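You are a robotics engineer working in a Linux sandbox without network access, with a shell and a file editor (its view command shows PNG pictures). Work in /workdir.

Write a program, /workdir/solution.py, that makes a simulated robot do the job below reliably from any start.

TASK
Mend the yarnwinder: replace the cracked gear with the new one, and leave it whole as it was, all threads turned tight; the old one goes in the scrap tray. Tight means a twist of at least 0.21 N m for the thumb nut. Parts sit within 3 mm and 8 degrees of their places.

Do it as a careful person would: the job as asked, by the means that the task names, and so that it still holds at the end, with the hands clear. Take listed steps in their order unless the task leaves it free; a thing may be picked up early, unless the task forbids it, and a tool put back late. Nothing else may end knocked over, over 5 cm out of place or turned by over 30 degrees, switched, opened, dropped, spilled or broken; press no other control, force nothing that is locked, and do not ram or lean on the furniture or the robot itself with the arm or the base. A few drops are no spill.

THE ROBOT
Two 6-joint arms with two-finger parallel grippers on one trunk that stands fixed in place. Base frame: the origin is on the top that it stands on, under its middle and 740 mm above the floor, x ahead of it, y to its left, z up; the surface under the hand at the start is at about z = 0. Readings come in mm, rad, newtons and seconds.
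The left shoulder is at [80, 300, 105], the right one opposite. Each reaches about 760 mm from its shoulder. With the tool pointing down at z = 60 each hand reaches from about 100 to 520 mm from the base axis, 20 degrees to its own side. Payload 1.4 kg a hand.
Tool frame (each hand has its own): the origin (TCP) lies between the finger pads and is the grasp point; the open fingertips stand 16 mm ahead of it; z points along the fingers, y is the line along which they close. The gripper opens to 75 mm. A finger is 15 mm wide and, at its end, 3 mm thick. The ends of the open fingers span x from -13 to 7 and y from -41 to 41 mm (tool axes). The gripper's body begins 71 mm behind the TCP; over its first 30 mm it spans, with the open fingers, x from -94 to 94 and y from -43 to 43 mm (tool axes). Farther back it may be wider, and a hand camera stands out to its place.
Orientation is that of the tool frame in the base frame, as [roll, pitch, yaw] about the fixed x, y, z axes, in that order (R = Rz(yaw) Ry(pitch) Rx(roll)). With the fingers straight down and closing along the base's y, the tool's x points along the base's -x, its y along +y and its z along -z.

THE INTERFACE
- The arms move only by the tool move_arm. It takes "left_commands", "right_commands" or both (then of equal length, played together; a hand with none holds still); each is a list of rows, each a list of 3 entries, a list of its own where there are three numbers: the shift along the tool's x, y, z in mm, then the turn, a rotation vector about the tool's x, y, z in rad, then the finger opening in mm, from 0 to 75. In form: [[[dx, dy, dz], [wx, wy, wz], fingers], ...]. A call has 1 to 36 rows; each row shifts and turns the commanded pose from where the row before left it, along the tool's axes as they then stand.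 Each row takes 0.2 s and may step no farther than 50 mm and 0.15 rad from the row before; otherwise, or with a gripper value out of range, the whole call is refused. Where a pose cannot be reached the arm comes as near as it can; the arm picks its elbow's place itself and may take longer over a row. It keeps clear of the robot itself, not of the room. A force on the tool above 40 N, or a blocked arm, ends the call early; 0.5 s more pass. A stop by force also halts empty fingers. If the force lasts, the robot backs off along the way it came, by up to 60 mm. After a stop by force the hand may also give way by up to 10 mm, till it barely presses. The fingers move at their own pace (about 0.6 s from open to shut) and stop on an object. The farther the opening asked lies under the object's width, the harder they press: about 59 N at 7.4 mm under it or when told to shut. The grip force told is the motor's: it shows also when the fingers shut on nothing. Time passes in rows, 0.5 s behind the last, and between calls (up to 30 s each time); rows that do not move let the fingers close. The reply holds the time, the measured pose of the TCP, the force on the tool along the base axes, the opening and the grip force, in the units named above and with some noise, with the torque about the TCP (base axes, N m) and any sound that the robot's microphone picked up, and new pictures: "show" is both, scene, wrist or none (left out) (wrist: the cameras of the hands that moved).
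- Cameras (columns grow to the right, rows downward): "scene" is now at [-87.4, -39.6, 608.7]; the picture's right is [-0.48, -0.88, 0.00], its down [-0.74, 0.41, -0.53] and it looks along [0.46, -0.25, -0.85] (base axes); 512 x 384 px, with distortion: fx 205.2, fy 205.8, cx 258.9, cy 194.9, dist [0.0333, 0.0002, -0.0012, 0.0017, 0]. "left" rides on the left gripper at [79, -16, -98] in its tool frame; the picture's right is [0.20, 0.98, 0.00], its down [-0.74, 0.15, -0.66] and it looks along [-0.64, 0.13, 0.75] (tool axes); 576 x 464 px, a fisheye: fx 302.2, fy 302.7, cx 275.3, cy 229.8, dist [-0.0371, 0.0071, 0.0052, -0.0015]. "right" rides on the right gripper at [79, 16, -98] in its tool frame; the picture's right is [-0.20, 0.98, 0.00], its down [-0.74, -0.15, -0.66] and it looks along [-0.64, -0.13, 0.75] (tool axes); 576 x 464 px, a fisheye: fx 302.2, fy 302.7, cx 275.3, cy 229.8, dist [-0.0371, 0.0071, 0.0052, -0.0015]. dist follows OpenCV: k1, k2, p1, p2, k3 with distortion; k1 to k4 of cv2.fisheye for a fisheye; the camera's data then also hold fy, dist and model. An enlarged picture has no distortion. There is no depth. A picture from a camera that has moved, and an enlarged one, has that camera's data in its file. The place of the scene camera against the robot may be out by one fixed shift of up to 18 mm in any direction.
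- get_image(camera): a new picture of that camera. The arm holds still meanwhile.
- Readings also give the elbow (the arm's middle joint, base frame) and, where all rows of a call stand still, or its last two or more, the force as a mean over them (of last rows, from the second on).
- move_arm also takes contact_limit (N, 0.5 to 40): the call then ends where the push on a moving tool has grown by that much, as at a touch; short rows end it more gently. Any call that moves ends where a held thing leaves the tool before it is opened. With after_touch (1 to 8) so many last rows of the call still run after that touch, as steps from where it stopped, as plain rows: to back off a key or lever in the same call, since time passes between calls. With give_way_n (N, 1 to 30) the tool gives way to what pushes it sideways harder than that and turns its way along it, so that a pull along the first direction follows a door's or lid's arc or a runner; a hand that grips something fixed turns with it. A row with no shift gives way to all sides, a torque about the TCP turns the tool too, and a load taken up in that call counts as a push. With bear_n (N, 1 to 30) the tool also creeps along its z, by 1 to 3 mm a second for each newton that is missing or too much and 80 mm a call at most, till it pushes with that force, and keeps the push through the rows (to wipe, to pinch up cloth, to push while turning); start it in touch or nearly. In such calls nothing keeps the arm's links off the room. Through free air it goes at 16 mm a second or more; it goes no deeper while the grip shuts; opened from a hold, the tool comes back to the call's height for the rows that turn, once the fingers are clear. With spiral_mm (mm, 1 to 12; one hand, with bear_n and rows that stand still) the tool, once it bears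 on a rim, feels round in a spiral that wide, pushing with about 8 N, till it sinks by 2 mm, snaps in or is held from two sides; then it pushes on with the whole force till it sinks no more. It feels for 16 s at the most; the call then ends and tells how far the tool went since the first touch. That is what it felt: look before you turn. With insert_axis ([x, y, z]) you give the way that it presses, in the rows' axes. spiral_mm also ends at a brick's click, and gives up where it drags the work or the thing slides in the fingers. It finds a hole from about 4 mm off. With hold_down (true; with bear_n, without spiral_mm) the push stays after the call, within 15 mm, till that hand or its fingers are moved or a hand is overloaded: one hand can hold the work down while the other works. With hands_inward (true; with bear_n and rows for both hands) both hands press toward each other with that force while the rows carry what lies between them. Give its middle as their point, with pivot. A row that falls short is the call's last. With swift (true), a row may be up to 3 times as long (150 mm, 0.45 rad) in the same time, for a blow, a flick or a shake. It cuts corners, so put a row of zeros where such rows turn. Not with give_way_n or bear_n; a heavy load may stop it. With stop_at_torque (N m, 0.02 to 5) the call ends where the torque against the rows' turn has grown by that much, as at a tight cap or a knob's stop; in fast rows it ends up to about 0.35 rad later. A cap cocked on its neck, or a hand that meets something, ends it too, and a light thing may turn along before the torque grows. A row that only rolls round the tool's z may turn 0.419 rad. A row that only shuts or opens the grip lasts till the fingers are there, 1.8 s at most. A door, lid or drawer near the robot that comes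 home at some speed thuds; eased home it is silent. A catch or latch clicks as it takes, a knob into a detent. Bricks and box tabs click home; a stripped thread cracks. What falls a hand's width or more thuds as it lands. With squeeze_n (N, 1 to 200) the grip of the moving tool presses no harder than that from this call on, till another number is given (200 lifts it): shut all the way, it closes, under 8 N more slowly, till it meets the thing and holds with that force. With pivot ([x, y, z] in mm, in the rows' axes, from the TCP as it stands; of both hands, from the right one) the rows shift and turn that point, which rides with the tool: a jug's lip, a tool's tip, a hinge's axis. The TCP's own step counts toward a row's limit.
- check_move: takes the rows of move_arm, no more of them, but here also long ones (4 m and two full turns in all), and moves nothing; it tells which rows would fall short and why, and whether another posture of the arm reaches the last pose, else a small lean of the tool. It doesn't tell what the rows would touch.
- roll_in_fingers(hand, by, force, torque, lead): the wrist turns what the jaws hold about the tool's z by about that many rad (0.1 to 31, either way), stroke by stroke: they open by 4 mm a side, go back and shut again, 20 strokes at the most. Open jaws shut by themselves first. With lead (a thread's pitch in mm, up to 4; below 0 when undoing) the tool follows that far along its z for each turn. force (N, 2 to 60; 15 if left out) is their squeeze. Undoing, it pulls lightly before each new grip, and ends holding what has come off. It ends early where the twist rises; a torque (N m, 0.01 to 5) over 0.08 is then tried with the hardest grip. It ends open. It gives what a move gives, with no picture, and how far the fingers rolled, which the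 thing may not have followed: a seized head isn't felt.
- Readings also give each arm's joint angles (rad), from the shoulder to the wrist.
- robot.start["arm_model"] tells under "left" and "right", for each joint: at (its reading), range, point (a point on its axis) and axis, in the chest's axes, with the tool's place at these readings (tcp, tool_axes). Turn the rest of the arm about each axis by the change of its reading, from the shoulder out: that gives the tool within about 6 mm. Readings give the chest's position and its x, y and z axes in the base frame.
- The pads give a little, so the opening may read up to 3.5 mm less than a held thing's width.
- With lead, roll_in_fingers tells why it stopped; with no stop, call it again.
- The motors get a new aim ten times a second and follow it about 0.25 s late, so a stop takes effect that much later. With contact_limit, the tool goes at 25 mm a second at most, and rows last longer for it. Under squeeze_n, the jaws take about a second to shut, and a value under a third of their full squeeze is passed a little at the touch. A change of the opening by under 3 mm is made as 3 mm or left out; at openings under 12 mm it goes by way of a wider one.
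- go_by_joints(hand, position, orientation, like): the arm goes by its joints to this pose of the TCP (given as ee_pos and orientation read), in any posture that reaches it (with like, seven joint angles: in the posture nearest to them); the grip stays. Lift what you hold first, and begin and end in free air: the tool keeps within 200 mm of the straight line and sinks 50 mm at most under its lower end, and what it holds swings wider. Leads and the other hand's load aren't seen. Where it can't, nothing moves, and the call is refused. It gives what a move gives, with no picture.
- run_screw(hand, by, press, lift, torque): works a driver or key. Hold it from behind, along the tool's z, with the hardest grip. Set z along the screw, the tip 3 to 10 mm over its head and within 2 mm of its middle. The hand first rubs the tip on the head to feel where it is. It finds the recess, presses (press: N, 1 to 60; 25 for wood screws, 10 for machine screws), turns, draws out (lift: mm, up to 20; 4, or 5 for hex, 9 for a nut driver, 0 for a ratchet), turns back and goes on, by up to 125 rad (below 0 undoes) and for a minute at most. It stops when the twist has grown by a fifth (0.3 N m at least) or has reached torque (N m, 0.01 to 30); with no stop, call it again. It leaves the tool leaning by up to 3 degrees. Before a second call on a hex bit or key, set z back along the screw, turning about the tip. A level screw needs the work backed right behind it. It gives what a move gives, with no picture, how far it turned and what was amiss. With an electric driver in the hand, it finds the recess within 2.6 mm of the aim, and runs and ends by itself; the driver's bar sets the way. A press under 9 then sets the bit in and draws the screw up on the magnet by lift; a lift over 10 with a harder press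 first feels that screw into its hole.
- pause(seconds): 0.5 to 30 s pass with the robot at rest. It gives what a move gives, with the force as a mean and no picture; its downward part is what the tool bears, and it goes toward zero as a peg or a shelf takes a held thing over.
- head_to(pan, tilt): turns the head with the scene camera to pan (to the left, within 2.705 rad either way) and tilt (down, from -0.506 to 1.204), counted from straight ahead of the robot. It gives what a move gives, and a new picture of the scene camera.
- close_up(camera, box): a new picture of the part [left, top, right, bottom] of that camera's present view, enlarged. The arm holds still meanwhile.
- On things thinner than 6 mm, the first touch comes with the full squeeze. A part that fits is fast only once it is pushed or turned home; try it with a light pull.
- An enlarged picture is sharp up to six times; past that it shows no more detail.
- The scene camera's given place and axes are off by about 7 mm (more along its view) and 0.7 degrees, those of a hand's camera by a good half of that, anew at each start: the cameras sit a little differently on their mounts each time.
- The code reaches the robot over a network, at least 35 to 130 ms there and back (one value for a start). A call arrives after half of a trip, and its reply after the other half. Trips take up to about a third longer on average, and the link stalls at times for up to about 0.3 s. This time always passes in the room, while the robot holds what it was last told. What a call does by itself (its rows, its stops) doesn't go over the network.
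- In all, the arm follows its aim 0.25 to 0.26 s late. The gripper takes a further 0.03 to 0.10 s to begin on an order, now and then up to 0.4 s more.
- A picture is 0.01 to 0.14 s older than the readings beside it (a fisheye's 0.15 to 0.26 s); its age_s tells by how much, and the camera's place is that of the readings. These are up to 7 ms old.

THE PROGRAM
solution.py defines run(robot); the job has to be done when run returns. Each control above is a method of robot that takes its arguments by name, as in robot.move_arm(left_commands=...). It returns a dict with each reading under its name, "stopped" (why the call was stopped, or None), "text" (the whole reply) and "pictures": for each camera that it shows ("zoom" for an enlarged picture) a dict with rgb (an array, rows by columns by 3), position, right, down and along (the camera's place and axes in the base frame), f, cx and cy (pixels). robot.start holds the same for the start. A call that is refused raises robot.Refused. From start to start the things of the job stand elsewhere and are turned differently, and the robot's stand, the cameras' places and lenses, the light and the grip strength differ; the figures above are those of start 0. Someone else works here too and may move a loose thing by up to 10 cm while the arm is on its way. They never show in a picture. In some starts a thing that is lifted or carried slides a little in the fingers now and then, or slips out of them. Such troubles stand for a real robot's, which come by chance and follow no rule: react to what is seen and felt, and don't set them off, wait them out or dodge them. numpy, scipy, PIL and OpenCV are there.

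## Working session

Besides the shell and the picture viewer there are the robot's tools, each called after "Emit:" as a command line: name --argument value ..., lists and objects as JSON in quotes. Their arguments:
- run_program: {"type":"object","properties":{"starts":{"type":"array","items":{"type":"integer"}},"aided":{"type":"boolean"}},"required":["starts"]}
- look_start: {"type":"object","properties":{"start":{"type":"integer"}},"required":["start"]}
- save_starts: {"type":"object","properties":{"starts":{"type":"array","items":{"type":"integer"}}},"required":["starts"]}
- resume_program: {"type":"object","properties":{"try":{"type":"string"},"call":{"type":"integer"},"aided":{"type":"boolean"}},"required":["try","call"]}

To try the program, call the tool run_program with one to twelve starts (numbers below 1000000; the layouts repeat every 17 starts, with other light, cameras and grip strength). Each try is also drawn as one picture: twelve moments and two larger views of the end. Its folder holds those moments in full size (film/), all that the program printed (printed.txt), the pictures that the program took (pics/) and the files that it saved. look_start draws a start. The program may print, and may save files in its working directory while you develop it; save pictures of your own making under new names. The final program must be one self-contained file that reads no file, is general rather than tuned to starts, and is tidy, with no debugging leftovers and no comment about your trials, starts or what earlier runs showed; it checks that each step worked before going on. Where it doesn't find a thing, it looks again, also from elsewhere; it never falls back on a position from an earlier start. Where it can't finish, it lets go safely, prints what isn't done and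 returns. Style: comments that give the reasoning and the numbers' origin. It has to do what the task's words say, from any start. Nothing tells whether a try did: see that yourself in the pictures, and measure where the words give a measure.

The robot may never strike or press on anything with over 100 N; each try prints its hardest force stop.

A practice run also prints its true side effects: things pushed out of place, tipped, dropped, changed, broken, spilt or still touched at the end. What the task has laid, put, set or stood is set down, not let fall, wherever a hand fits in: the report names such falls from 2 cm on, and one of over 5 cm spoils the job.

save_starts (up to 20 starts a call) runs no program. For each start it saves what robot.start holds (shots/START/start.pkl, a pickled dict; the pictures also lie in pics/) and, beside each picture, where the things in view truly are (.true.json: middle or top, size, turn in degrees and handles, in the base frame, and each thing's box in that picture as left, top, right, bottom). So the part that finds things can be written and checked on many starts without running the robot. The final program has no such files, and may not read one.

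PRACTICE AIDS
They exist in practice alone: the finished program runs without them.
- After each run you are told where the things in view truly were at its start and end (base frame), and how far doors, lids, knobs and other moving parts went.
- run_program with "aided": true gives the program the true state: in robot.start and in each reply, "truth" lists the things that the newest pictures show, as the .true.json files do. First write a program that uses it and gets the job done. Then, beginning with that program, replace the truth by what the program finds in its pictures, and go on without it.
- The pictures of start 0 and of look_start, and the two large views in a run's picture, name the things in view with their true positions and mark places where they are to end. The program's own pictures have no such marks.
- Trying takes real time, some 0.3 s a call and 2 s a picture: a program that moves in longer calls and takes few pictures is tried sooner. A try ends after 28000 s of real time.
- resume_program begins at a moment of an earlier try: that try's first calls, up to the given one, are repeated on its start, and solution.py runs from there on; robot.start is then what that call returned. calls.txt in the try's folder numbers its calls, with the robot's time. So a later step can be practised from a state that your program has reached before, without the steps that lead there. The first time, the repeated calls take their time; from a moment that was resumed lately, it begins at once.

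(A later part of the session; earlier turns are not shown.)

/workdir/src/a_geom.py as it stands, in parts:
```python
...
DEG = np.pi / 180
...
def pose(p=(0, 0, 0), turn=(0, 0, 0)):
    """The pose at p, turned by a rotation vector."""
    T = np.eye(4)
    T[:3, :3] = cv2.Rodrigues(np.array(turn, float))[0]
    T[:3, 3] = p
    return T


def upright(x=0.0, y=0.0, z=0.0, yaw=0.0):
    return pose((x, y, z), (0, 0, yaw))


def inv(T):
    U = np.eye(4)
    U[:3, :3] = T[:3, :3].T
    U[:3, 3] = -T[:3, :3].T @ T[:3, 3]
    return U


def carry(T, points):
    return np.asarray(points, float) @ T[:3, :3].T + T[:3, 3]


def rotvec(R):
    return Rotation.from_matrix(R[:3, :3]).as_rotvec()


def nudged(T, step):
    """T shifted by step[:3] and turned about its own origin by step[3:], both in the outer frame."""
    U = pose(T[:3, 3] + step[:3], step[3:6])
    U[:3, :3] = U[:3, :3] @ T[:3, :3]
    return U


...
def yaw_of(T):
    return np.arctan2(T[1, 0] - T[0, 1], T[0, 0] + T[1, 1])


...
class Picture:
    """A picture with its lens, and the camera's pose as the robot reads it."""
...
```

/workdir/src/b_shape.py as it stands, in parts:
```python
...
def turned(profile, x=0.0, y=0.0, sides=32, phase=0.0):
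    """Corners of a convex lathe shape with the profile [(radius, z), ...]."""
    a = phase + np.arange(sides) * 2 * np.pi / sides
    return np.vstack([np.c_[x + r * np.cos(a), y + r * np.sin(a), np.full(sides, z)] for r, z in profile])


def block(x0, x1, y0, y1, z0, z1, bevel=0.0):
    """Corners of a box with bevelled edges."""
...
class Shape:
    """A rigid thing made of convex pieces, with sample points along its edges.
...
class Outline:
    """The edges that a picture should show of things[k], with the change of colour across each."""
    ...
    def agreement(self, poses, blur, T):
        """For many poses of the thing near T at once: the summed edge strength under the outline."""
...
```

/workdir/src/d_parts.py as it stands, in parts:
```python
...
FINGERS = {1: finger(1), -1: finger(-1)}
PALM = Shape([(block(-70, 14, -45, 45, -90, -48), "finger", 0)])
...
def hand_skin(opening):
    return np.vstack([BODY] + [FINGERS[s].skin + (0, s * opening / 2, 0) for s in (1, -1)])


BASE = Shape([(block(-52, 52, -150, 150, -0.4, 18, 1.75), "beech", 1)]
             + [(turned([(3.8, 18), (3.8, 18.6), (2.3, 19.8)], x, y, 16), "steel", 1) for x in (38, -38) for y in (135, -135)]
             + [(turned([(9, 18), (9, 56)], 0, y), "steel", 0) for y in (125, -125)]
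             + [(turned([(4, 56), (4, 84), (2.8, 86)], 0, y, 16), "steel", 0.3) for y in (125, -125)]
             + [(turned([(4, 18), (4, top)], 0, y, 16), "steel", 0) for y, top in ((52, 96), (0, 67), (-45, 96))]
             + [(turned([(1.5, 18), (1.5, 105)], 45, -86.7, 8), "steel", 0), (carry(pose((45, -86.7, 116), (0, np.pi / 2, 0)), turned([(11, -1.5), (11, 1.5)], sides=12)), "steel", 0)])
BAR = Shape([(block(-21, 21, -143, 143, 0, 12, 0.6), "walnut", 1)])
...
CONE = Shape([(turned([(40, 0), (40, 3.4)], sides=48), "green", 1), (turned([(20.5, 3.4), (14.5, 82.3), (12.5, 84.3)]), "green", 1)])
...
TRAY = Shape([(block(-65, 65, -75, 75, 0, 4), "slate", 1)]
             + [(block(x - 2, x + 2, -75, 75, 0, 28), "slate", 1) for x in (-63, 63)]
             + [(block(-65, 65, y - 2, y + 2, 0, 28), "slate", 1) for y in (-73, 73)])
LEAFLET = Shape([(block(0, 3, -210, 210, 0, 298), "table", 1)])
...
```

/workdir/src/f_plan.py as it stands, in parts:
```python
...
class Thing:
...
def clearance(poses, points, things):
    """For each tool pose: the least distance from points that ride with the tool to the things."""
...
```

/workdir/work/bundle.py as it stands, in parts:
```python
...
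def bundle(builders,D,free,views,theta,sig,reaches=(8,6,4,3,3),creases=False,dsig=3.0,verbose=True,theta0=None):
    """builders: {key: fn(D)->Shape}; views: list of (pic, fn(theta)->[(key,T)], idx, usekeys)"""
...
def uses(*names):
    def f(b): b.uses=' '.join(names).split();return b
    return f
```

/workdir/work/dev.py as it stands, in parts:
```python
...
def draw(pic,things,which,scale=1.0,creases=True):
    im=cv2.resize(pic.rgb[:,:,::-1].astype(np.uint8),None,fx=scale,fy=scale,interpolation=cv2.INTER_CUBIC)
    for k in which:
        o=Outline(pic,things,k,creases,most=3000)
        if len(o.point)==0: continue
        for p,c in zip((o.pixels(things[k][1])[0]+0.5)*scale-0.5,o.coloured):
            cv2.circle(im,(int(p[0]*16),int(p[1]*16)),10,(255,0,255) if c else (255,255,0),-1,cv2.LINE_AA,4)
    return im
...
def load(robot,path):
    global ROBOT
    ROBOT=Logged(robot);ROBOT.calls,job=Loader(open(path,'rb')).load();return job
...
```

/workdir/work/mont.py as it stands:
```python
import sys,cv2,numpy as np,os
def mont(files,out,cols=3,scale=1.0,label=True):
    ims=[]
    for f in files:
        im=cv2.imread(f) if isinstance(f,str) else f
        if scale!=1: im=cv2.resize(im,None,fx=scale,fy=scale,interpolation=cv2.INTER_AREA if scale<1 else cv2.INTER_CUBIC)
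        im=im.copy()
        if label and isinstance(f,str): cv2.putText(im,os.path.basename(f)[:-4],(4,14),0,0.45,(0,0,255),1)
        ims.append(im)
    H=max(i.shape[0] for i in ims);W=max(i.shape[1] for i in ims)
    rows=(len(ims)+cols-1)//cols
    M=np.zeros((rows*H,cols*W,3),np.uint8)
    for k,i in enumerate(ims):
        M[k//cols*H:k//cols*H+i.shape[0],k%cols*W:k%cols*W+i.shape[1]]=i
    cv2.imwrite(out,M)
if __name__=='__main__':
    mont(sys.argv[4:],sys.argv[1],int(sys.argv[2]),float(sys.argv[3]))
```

View /workdir/work/a.png

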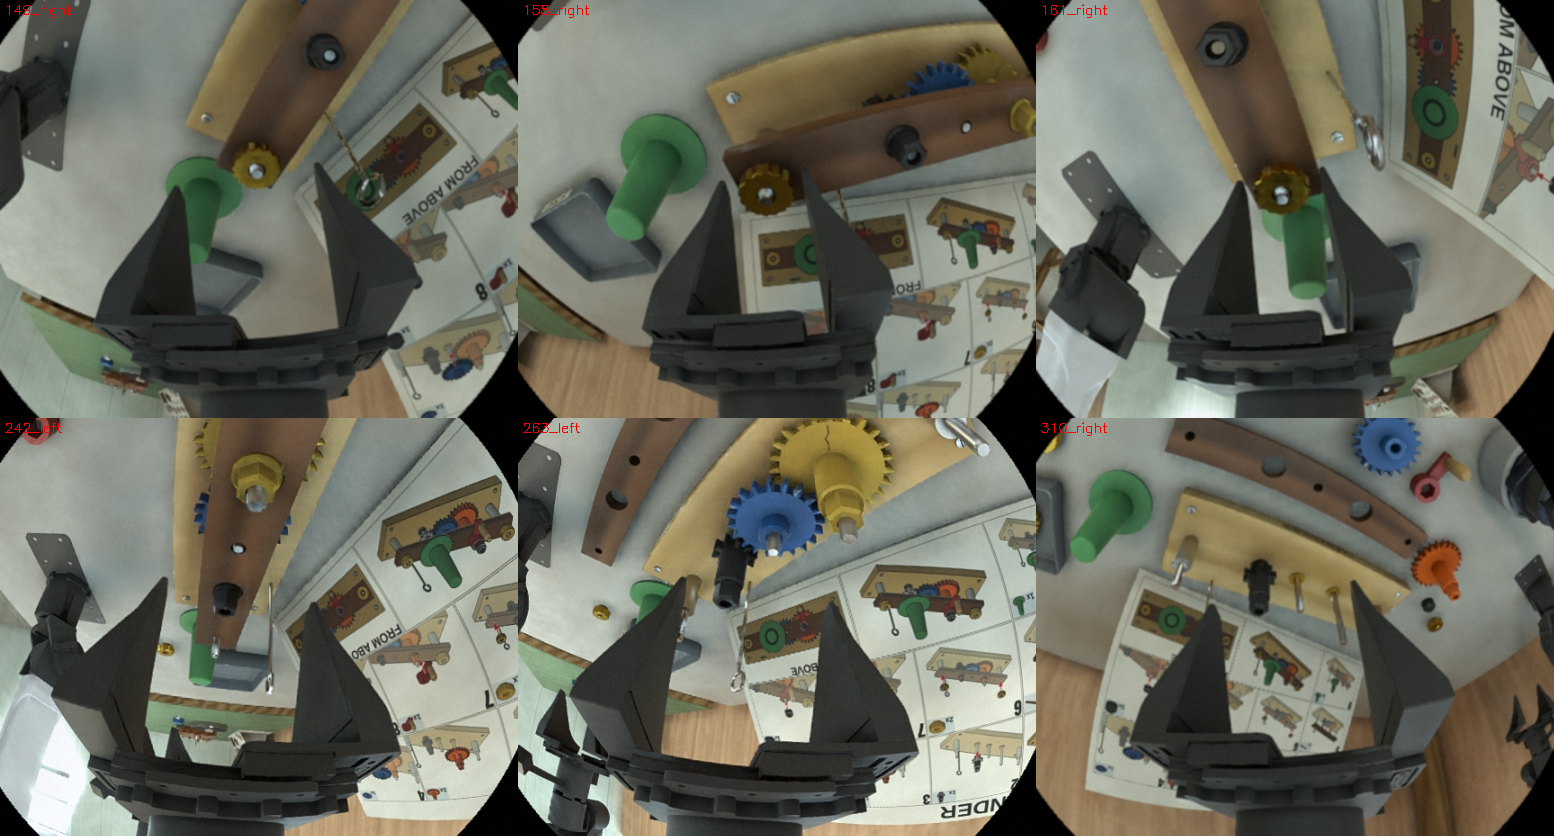

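```bash
cd /workdir && cat > work/t7.py <<'E'
from vis import *
for r in ('014_start3','014_start12'):
    v=pickle.load(open(sorted(glob.glob(f'runs/{r}/view_*.pkl'))[-1],'rb'))
    W=v['poses']['winder'];T=v['tool'];print(r,v['call'],v['width'],'tool',T[:3,3]-W[:3,3],'yaw',np.arctan2(-T[0,1],T[1,1])/DEG)
    a=np.arange(0,360,30)*DEG;ring=np.c_[np.full(12,45),-86.7+11*np.cos(a),116+11*np.sin(a)]
    print(carry(inv(T)@W,ring).T)
    pts=hand_skin(v['width'])
    print({n:round(clearance(T[None],pts,[Thing(n,s,v['poses'][n])])[0],1) for n,s in (('winder',BASE),('bridge bar',BAR),('yarn cone',CONE),('leaflet',LEAFLET))})
E
python3 work/t7.py; tail -n 30 runs/014_start3/calls.txt | tail -5; P=runs/014_start3/pics; python3 work/mont.py work/a.png 3 0.9 $P/149_right.png $P/156_right.png runs/014_start12/pics/$(ls runs/014_start12/pics | grep right.png | tail -1)
```

```text
014_start3 126 39.2 tool [   4.49 -129.45   89.52] yaw -4.198636222330708
[[-37.91 -38.29 -38.78 -39.24 -39.55 -39.63 -39.46 -39.08 -38.59 -38.13 -37.82 -37.74]
 [ 55.    53.22  48.99  43.43  38.03  34.25  33.09  34.87  39.1   44.66  50.05  53.84]
 [-27.74 -33.13 -36.91 -38.05 -36.25 -32.   -26.43 -21.03 -17.25 -16.11 -17.91 -22.16]]
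{'winder': np.float64(5.5), 'bridge bar': np.float64(5.9), 'yarn cone': np.float64(30.0), 'leaflet': np.float64(30.0)}
014_start12 126 38.8 tool [  11.13 -130.58   87.95] yaw -1.9648275688005081
[[-34.93 -35.54 -36.06 -36.37 -36.38 -36.09 -35.57 -34.97 -34.45 -34.14 -34.13 -34.42]
 [ 54.52  52.77  48.55  42.99  37.57  33.76  32.56  34.31  38.53  44.1   49.51  53.33]
 [-27.43 -32.82 -36.6  -37.77 -36.01 -31.79 -26.25 -20.86 -17.08 -15.91 -17.67 -21.89]]
{'winder': np.float64(4.7), 'bridge bar': np.float64(4.2), 'yarn cone': np.float64(30.0), 'leaflet': np.float64(30.0)}
122 245.8 s move_arm
123 246.8 s move_arm
124 247.8 s move_arm
125 250.1 s move_arm
126 250.1 s get_image
```

View /workdir/work/a.png

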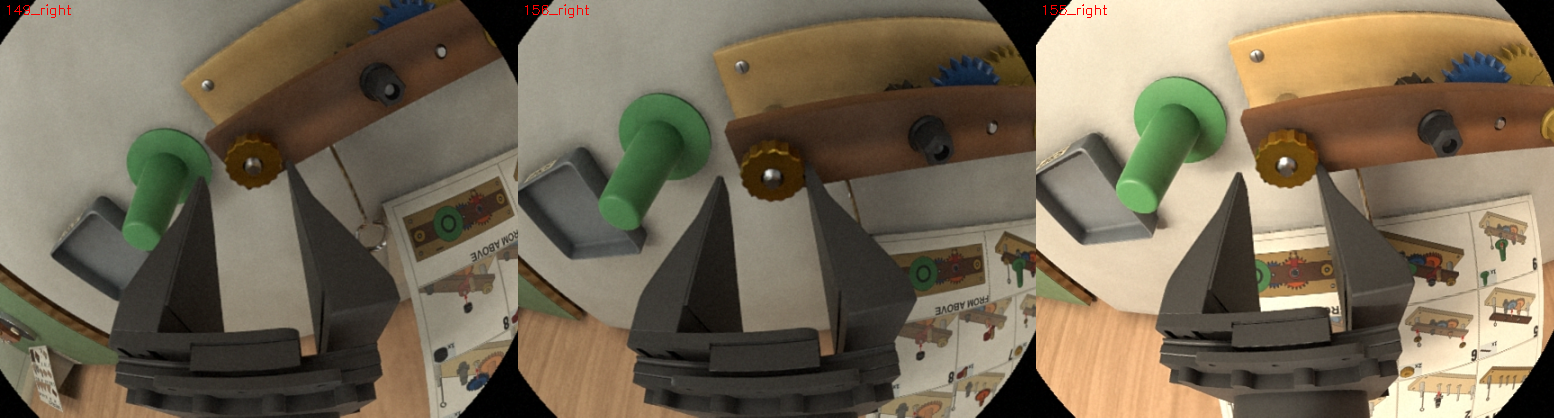

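```bash
cd /workdir
P=runs/014_start0/pics; python3 - <<'E'
import cv2,numpy as np,sys
sys.path.insert(0,'work')
from mont import mont
P='runs/014_start0/pics/'
def crop(n,x0,y0,w,s): return cv2.resize(cv2.imread(P+n+'.png')[y0:y0+w,x0:x0+w],(620,620),interpolation=cv2.INTER_CUBIC)
mont([crop('266_zoom',100,130,300,2),crop('291_zoom',180,330,230,2),crop('312_zoom',170,170,310,2),crop('136_zoom',100,100,380,2),crop('145_zoom',100,100,380,1),crop('081_zoom',40,40,500,1)],'work/a.png',3)
E
```

```text
(no output)
```

View /workdir/work/a.png

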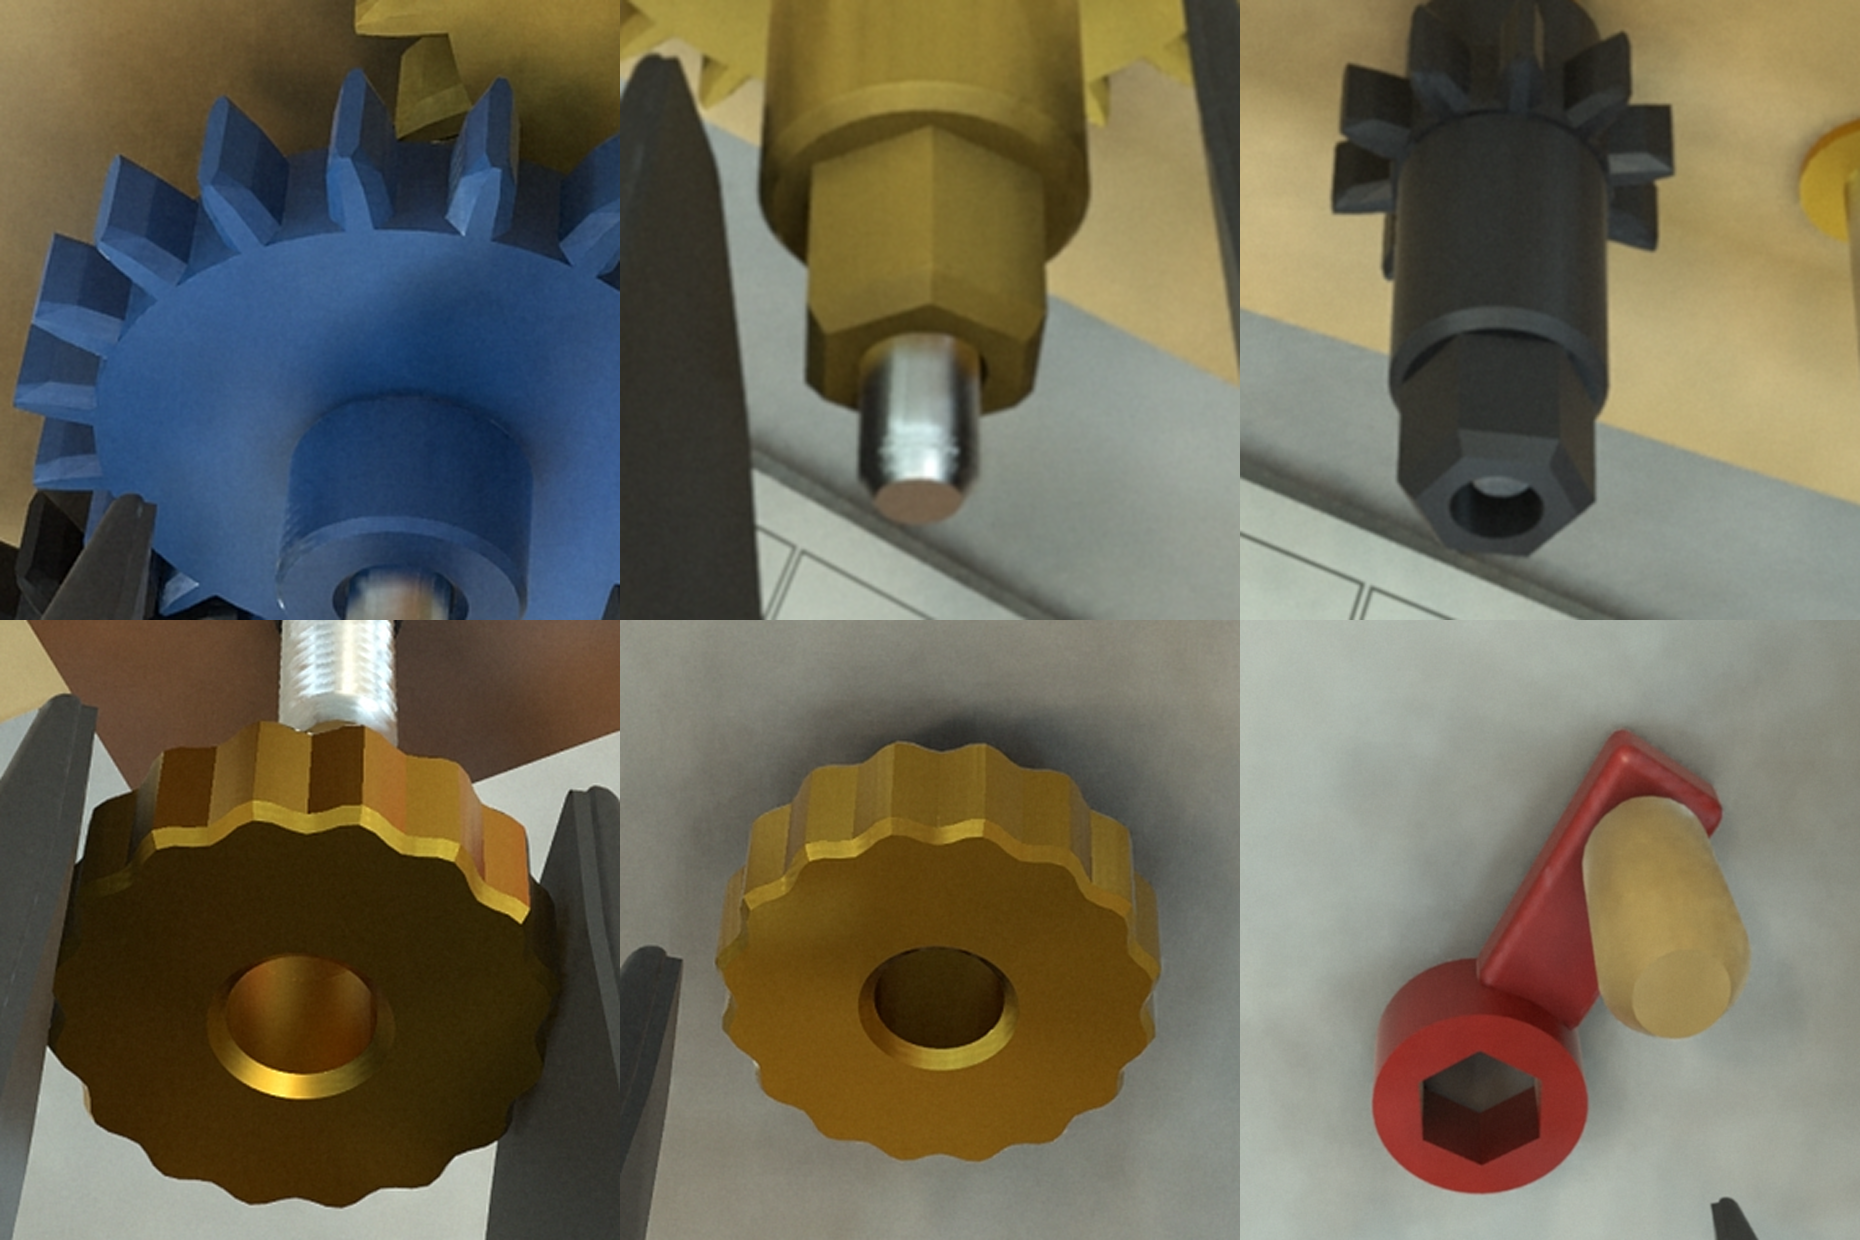

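```bash
cd /workdir && python3 - <<'E'
import pickle,glob,numpy as np
np.set_printoptions(precision=1,suppress=True)
for f in sorted(glob.glob('runs/014_start0/view_*.pkl')):
    v=pickle.load(open(f,'rb'));print(v['call'],v['side'][0],len(v['pics']),v['held'],v['tool'][:3,3],end=' | ')
E
cat > work/gears.py <<'E'
from bundle import *
G=lambda d:type('G',(),d)
def wheel(count,root,tip,z0,z1,d,phase=0.):
    g=G(d);pitch=(root+tip)/2+g.tp
    mid=[(root-0.5,g.tw0),(pitch,g.tw1),(tip,g.tw2)];end=[(root-0.5,g.te0),(pitch,g.te1),(tip-g.tc,g.te2)]
    one=[(r,s*w,z) for s in(1,-1) for o,zs in ((mid,(z0+g.tb,z1-g.tb)),(end,(z0,z1))) for r,w in o for z in zs]
    return [carry(upright(yaw=phase+2*np.pi*i/count),one) for i in range(count)]
TT='tp tw0 tw1 tw2 te0 te1 te2 tc tb'
D=dict(tp=0.3,tw0=2.3,tw1=1.9,tw2=0.7,te0=1,te1=.7,te2=.3,tc=.5,tb=1.8,groot=32,gtip=38.5,gz0=0.,gz1=10,ghub=11.8,ghz=50,ghc=1,hexr=9.3,hext=64,hexc=1.5,hexr2=7.6,bore=4.5,
 droot=26,dtip=32.5,dz0=12,dz1=22,dhub=10,dtop=35,dhc=1,pz0=12,pz1=22,proot=10.5,ptip=17.5,phub=10,phz=50,phex=9.3,phex2=7.6,ptop=64,
 ax=4,axt=3,axc=1.5,a1=95,a2=66,a3=80,wr=9,wz=20,y1=52,y2=0,y3=-45.5,post=8,postz=56,studz=86,h1=12.5,h2=4.7,h3=11,h4=4.7,bh=11,bx=21,by=143,b1=52,b3=-45.5,b4=125)
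@uses(TT,'groot gtip gz0 gz1 ghub ghz ghc hexr hext hexc hexr2 bore')
def gear(d):
    g=G(d);m='ochre'
    return Shape([(turned([(g.groot,g.gz0),(g.groot,g.gz1)],sides=48),m,1)]+[(t,m,1) for t in wheel(24,g.groot,g.gtip,g.gz0,g.gz1,d)]+
      [(turned([(g.ghub,g.gz1),(g.ghub,g.ghz-g.ghc),(g.ghub-g.ghc,g.ghz)]),m,1),(turned([(g.hexr,g.ghz),(g.hexr,g.hext-g.hexc),(g.hexr2,g.hext)],sides=6),m,1)],[(0,0,g.hext,g.bore)],spacing=1.2)
@uses(TT,'droot dtip dz0 dz1 dhub dtop dhc bore')
def double(d):
    g=G(d);m='blue'
    return Shape([(turned([(g.droot,g.dz0),(g.droot,g.dz1)],sides=48),m,1)]+[(t,m,1) for t in wheel(20,g.droot,g.dtip,g.dz0,g.dz1,d)]+
      [(turned([(g.dhub,g.dz1),(g.dhub,g.dtop-g.dhc),(g.dhub-g.dhc,g.dtop)]),m,1),(turned([(15,0),(15,g.dz0)]),m,0)],[(0,0,g.dtop,g.bore)],spacing=1.2)
@uses(TT,'pz0 pz1 proot ptip phub phz phex phex2 ptop bore')
def pinion(d):
    g=G(d);m='black'
    return Shape([(t,m,1) for t in wheel(10,g.proot,g.ptip,g.pz0,g.pz1,d)]+
      [(turned([(g.phub,0),(g.phub,g.phz-1),(g.phub-1,g.phz)]),m,1),(turned([(g.phex,g.phz),(g.phex,g.ptop-g.hexc),(g.phex2,g.ptop)],sides=6),m,1)],[(0,0,g.ptop,g.bore)],spacing=1.2)
@uses('ax axt axc a1 a2 a3 wr wz y1 y2 y3 post postz studz')
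def base(d):
    g=G(d)
    return Shape([(block(-52, 52, -150, 150, -0.4, 18, 1.75), "beech", 1)]
             + [(turned([(3.8, 18), (3.8, 18.6), (2.3, 19.8)], x, y, 16), "steel", 1) for x in (38, -38) for y in (135, -135)]
             + [(turned([(g.post, 18), (g.post, g.postz)], 0, y), "steel", .5) for y in (125, -125)]
             + [(turned([(4, g.postz), (4, g.studz-2), (2.8, g.studz)], 0, y, 16), "steel", 0.5) for y in (125, -125)]
             + [(turned([(g.ax, 18), (g.ax, top-g.axc),(g.axt,top)], 0, y, 16), "steel", 1) for y, top in ((g.y1, g.a1), (g.y2, g.a2), (g.y3, g.a3))]
             + [(turned([(g.wr, 18), (g.wr, g.wz)], 0, y), "brass", 1) for y in (g.y1,g.y2,g.y3)])
@uses('h1 h2 h3 h4 bh bx by b1 b3 b4')
def bar(d):
    g=G(d);return Shape([(block(-g.bx,g.bx,-g.by,g.by,0,g.bh,0.3),'walnut',1)],[(0,g.b1,g.bh,g.h1),(0,0,g.bh,g.h2),(0,g.b3,g.bh,g.h3),(0,g.b4,g.bh,g.h4),(0,-g.b4,g.bh,g.h4)])
K=lambda s:uses('')(lambda d:s)
B=dict(gear=gear,double=double,pinion=pinion,base=base,bar=bar,fa=K(FINGERS[1]),fb=K(FINGERS[-1]),hb=K(PALM),tray=K(TRAY))
def ld(c,run='014_start0'):
    v=pickle.load(open(f'runs/{run}/view_{c:03d}.pkl','rb'));v['P']=[Picture(p) for p in v['pics']];v['C']=v['tool']@v['mount'];return v
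def hand(v): X=inv(v['mount']);return [('fa',X@pose((0,v['width']/2,0))),('fb',X@pose((0,-v['width']/2,0))),('hb',X)]
E
```

```text
8 r 1 None [ 178.2 -196.8  166.2] | 10 r 1 None [ 271.9 -181.1  140.5] | 13 r 2 None [ 268.6 -178.8  125.4] | 19 r 2 yarn cone [ 268.4 -176.3  142.7] | 21 r 1 yarn cone [ 256.5 -343.    80.1] | 27 r 2 None [ 257.6 -346.7   79.6] | 29 r 1 None [268.5 -81.6 122.7] | 32 r 2 None [266.7 -79.7 116.8] | 38 r 2 axle cap [268.7 -78.1 122.3] | 40 r 1 axle cap [231.   84.   61.7] | 46 r 2 None [229.1  85.9  43.4] | 48 r 1 None [269.1 -76.  119.2] | 51 r 2 None [266.9 -79.  101.9] | 58 r 2 crank [269.5 -75.9 119.7] | 60 r 1 crank [103.7 -68.9  56.8] | 66 r 2 None [103.  -66.2  56.5] | 69 l 1 None [284.    9.5 107.9] | 72 l 2 None [272.    5.5  97.5] | 78 l 1 None [270.2  -5.8  84.3] | 80 l 1 None [273.8  -1.3  82.9] | 109 l 2 left nut [270.1  -8.2 112.8] | 111 l 1 left nut [256.3 132.4  56. ] | 117 l 2 None [254.  140.7  40. ] | 120 r 1 None [ 263.1 -254.3  115. ] | 123 r 2 None [ 265.  -253.   102.7] | 129 r 1 None [ 268.1 -255.3   88.1] | 131 r 1 None [ 270.6 -253.7   89.2] | 192 r 2 right nut [ 262.8 -247.3  115. ] | 194 r 1 right nut [ 188.9 -441.4   55.1] | 200 r 2 None [ 186.9 -440.3   42.2] | 203 l 1 None [ 273.  -124.   117.4] | 206 l 2 None [ 271.9 -124.2   81.7] | 213 l 2 bridge bar [ 268.7 -124.3  119.6] | 215 l 1 bridge bar [ 166.  -164.9   60.5] | 221 l 2 None [ 164.7 -167.    40.7] | 223 l 1 None [ 263.  -128.3  115.8] | 226 l 2 None [ 265.  -124.7   72.9] | 234 l 2 double gear [ 267.6 -124.3  113.4] | 236 l 1 double gear [  95.4 -140.7   77.3] | 242 l 2 None [  93.6 -141.8   60.8] | 246 r 1 None [261.3 -84.4 143.6] | 249 r 2 None [263.2 -81.4  76.7] | 257 r 2 cracked gear [263.  -82.5 142.9] | 259 r 1 cracked gear [ 308.5 -499.4   89.3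] | 265 r 2 None [ 309.8 -500.5   85.6] | 267 r 1 None [ 186.6 -197.9  162.1] | 269 r 2 None [ 187.1 -197.9  162.1] | 
```

```bash
cd /workdir && cat > work/gears2.py <<'E'
from gears import *
W=upright(270,-130)
# state: list of poses; views refer to camera index and object indices
P=[];sig=[]
def add(T,s): P.append(T);sig.extend(s);return len(P)-1
CAM=[1.5]*3+[.5*DEG]*3;SEAT=[.4,.4,.2,.3*DEG,.3*DEG,5*DEG];FREE=[4]*3+[1.5*DEG]*2+[5*DEG]
iW=add(W,[1e-2]*3+[1e-4]*3)
ig=add(W@upright(0,52,20,5*DEG),SEAT);idd=add(W@upright(0,0,20,0),SEAT);ip=add(W@upright(0,-45.5,20,16*DEG),SEAT);ip0=add(W@upright(0,-45.5,20,0*DEG),SEAT)
ig0=add(W@upright(0,52,20,0*DEG),SEAT);ib=add(W@upright(0,0,56),SEAT)
spec={}
def S(c,objs,use=None):
    v=ld(c);k=add(v['C'],CAM);o=[]
    for key,i in objs:
        if isinstance(i,str): i=add(v['poses'][i],FREE)
        elif isinstance(i,tuple): T=v['poses'][i[0]];i=add(T@upright(yaw=i[1]*DEG-yaw_of(T)),FREE)
        o.append((key,i))
    spec[c]=(v,k,o,use)
S(203,[('base',iW),('gear',ig0),('double',idd),('pinion',ip0),('bar',ib)])
S(206,[('base',iW),('gear',ig0),('double',idd),('pinion',ip0),('bar',ib)])
S(213,[('base',iW),('gear',ig0),('double',idd),('pinion',ip0),('bar','bridge bar')])
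S(223,[('base',iW),('gear',ig0),('double',idd),('pinion',ip0)])
S(226,[('base',iW),('gear',ig0),('double',idd),('pinion',ip0)])
S(242,[('double',('double gear',-67))])
S(246,[('base',iW),('gear',ig),('pinion',ip)])
S(249,[('base',iW),('gear',ig),('pinion',ip)])
S(257,[('base',iW),('gear',('cracked gear',5)),('pinion',ip)])
S(265,[('gear',('cracked gear',-84))])
ibt=add(upright(165,-166,0),FREE)
S(267,[('base',iW),('pinion',ip),('bar',ibt)]);S(269,[('base',iW),('pinion',ip),('bar',ibt)])
def mk(v,k,o):
    def fn(th):
        Ci=inv(nudged(P[k],th[6*k:6*k+6]));return [(key,Ci@nudged(P[i],th[6*i:6*i+6])) for key,i in o]+hand(v)
    return fn
def views():
    return [(p,mk(v,k,o),[6*i+j for i in [k]+[i for _,i in o if i!=iW] for j in range(6)],('gear','double','pinion','base','bar')) for v,k,o,u in spec.values() for p in v['P']]
def show(D,th,sel,out='work/a.png'):
    sh={k:b(D) for k,b in B.items()};ims=[]
    for c,j in sel:
        v,k,o,u=spec[c];ims.append(draw(v['P'][j],[(sh[key],T) for key,T in mk(v,k,o)(th)],1.1,True,range(len(o)))[:630])
    mont(ims,out,3)
SEL=[(206,1),(226,1),(242,1),(249,1),(265,1),(269,1)]
if __name__=='__main__':
    show(D,np.zeros(len(sig)),SEL)
E
python3 work/gears2.py
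```

```text
(no output)
```

View /workdir/work/a.png

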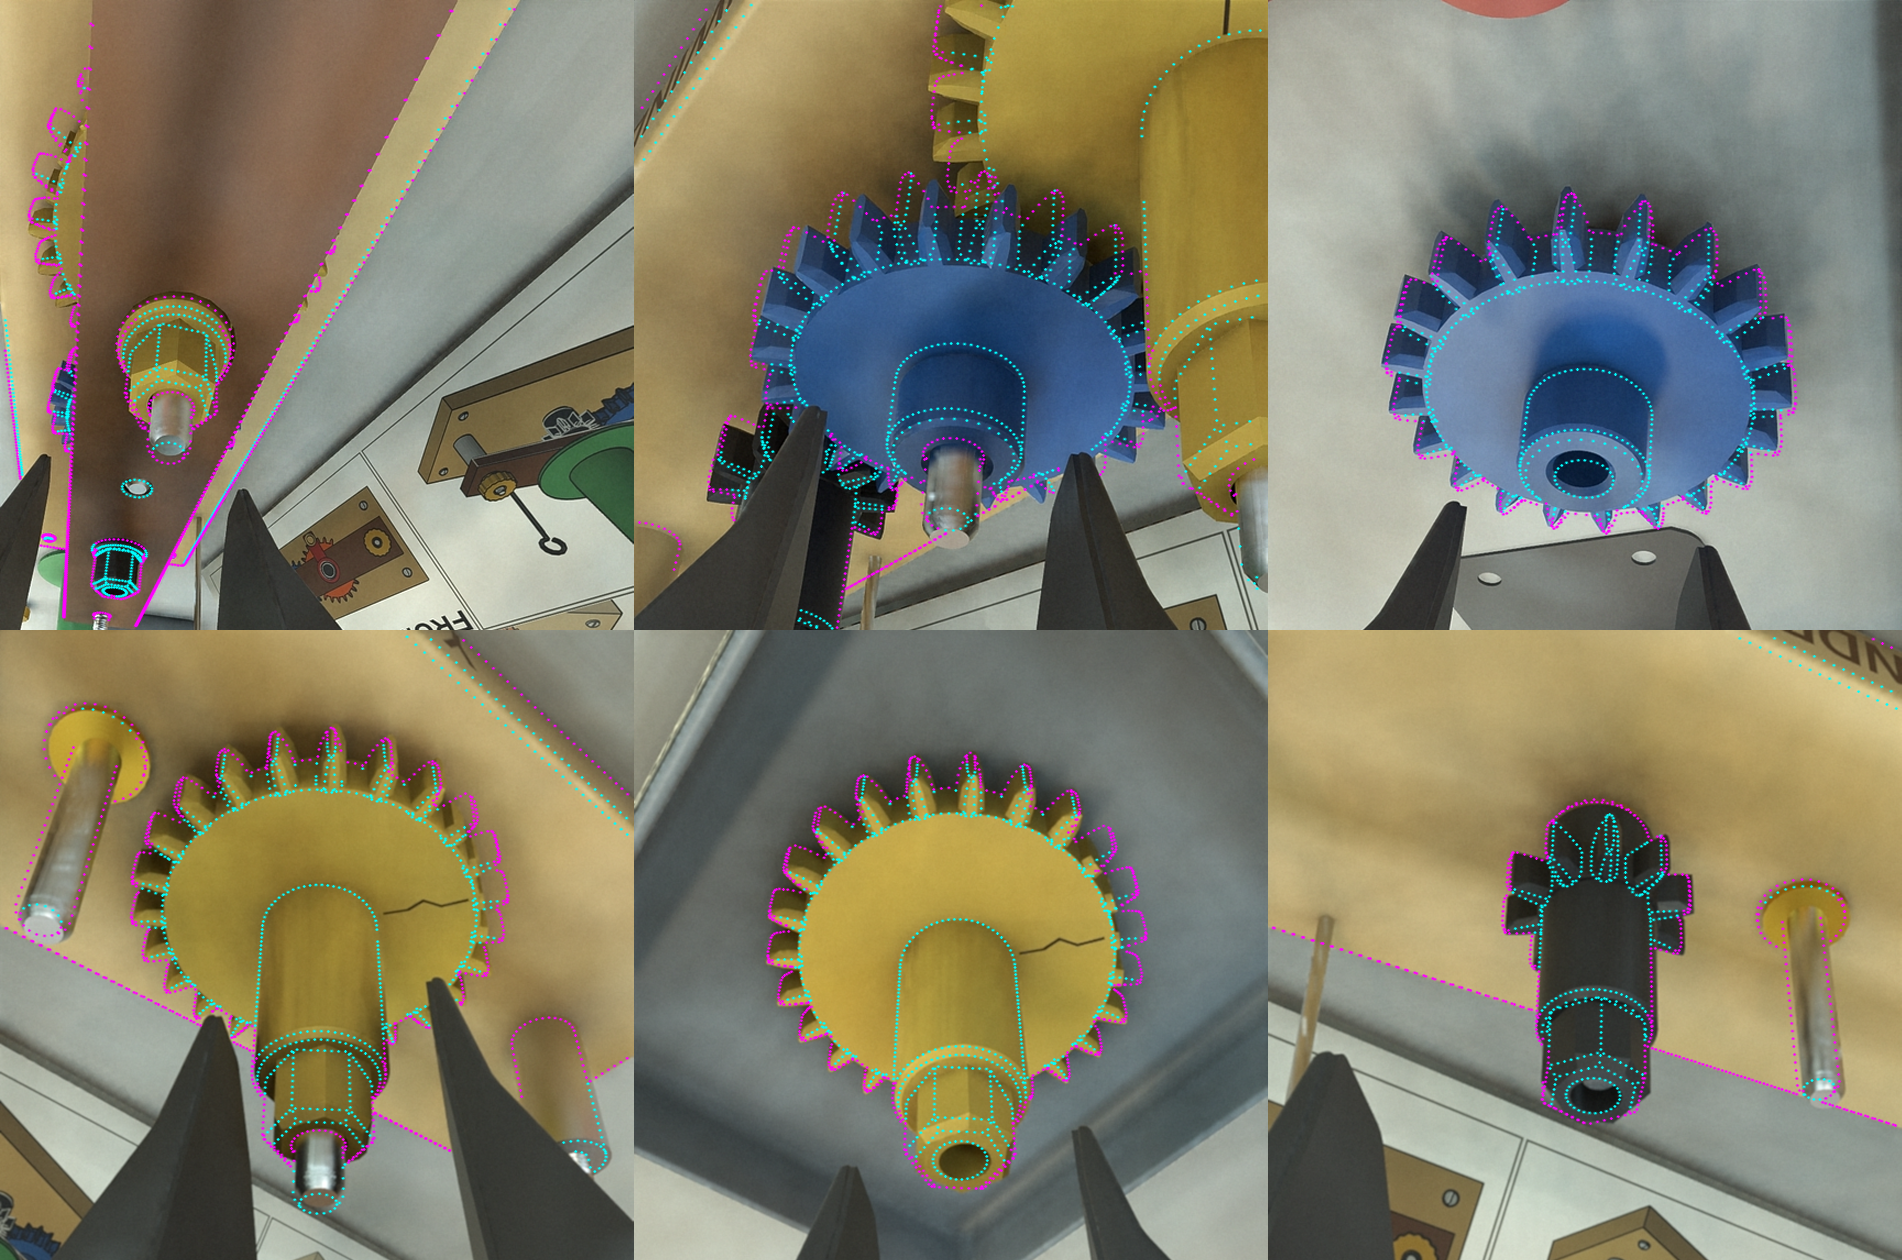

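```bash
cd /workdir && sed -i 's/sides=6)/sides=6,phase=30*DEG)/g; s/wheel(10,g.proot,g.ptip,g.pz0,g.pz1,d)/wheel(10,g.proot,g.ptip,g.pz0,g.pz1,d,18*DEG)/' work/gears.py && grep -n "double gear at" runs/014_start0/printed.txt | cut -c1-150 && cat > work/gears3.py <<'E'
from gears2 import *
import gears2
sh={k:b(D) for k,b in B.items()}
def yawsearch(c,key,span):
    v,k,o,u=spec[c];m=[n for n,(kk,_) in enumerate(o) if kk==key][0];i=o[m][1];best=[]
    for a in np.arange(-span,span+.1,1.5):
        th=np.zeros(len(sig));th[6*i+5]=a*DEG;t=[(sh[kk],T) for kk,T in mk(v,k,o)(th)];ol=Outline(v['P'][1],t,m,True)
        best.append((ol.agreement(t[m][1][None],3.0,t[m][1])[0]/ol.weight.sum(),a))
    print(c,key,max(best));P[i]=P[i]@upright(yaw=max(best)[1]*DEG)
yawsearch(226,'double',9);yawsearch(226,'gear',9);yawsearch(226,'pinion',18);yawsearch(269,'pinion',30);yawsearch(249,'gear',30);yawsearch(257,'gear',30);yawsearch(265,'gear',30)
free=[k for k in D if k not in 'gz0 y2 bx by b4'.split()]
Dn,th=bundle(B,D,free,views(),np.zeros(len(sig)),sig,reaches=(9,7,5,4,3,3),creases=True,dsig=2.0)
pickle.dump((Dn,th,P),open('work/gears.pkl','wb'))
for n,i in dict(g=ig,d=idd,p=ip,p0=ip0,g0=ig0,b=ib,bt=ibt).items(): T=inv(W)@nudged(P[i],th[6*i:6*i+6]);print(n,T[:3,3],rotvec(T)/DEG)
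show(Dn,th,SEL)
E
time python3 work/gears3.py
```

```text
155:      #223 double gear at [ 270. -130.   20.] est-true [ 0.   0.  -0.5] yaw 0.0/-5 tilt 0.0/0
158:      #226 double gear at [ 270. -130.   20.] est-true [ 0.   0.  -0.5] yaw 0.0/-5 tilt 0.0/0
163:      #234 double gear at [ 269.52 -127.07   75.29] est-true [-0.34  0.73  0.79] yaw -0.0/-8 tilt 0.8/0
167:      #236 double gear at [  93.99 -143.98   39.16] est-true [ 2.87 -2.13 -1.34] yaw -59.3/-67 tilt 0.6/1
172:      #242 double gear at [  93.12 -142.88   -1.02] est-true [ 1.97 -3.01 -1.52] yaw -59.3/-67 tilt 0.6/0
226 double (np.float64(0.37691670671629895), np.float64(-6.0))
226 gear (np.float64(0.34267563652946753), np.float64(4.5))
226 pinion (np.float64(0.6504010061198826), np.float64(-12.0))
269 pinion (np.float64(0.5417906623866716), np.float64(-18.0))
249 gear (np.float64(0.38937182137862764), np.float64(-15.0))
257 gear (np.float64(0.4150965799982935), np.float64(16.5))
265 gear (np.float64(0.5917987149792445), np.float64(0.0))
inliers [0.76 0.76 0.72 0.46 0.4  0.7  0.67 0.2  0.72 0.69 0.7  0.66 0.5  0.7  0.56 0.63 0.64 0.85 0.83 0.53]
tp=0.33(0.24), tw0=2.19(0.10), tw1=1.94(0.09), tw2=0.76(0.04), te0=1.22(0.07), te1=0.80(0.07), te2=0.15(0.06), tc=0.06(0.08), tb=1.37(0.12), groot=32.30(0.06), gtip=38.44(0.07), gz1=10.22(0.12), ghub=12.05(0.04), ghz=49.95(0.15), ghc=1.27(0.07), hexr=9.25(0.06), hext=64.03(0.16), hexc=2.18(0.29), hexr2=7.55(0.10), bore=4.50(2.00), droot=26.14(0.09), dtip=32.31(0.10), dz0=12.48(0.32), dz1=21.68(0.30), dhub=9.65(0.10), dtop=35.06(0.31), dhc=0.19(0.13), pz0=11.70(0.22), pz1=21.62(0.19), proot=10.87(0.18), ptip=17.26(0.07), phub=10.16(0.06), phz=49.09(0.24), phex=9.07(0.10), phex2=7.26(0.17), ptop=63.55(0.22), ax=3.70(0.07), axt=2.97(0.10), axc=1.49(0.59), a1=93.52(0.27), a2=67.33(0.21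), a3=80.00(2.00), wr=9.15(0.07), wz=18.26(0.19), y1=51.79(0.14), y3=-45.15(0.54), post=9.00(0.19), postz=55.76(0.38), studz=85.58(0.68), h1=12.50(2.00), h2=4.70(2.00), h3=11.00(2.00), h4=4.70(2.00), bh=11.30(0.25), b1=52.17(0.29), b3=-44.76(0.47)
g [-0.56 51.84 19.89] [  0.1    0.17 -10.19]
d [ 0.27  0.17 20.  ] [-0.16  0.03 -5.31]
p [  0.03 -45.49  20.09] [ 0.24 -0.06 -1.58]
p0 [ -0.2  -45.51  20.06] [  0.01   0.   -12.37]
g0 [-0.42 51.92 20.  ] [-0.   -0.11  5.4 ]
b [-0.18  0.26 55.96] [-0.03 -0.01 -0.05]
bt [-104.96  -36.39   -1.12] [ 0.13  0.8  -0.11]
real	0m33.780s
user	0m38.366s
sys	0m0.135s
```

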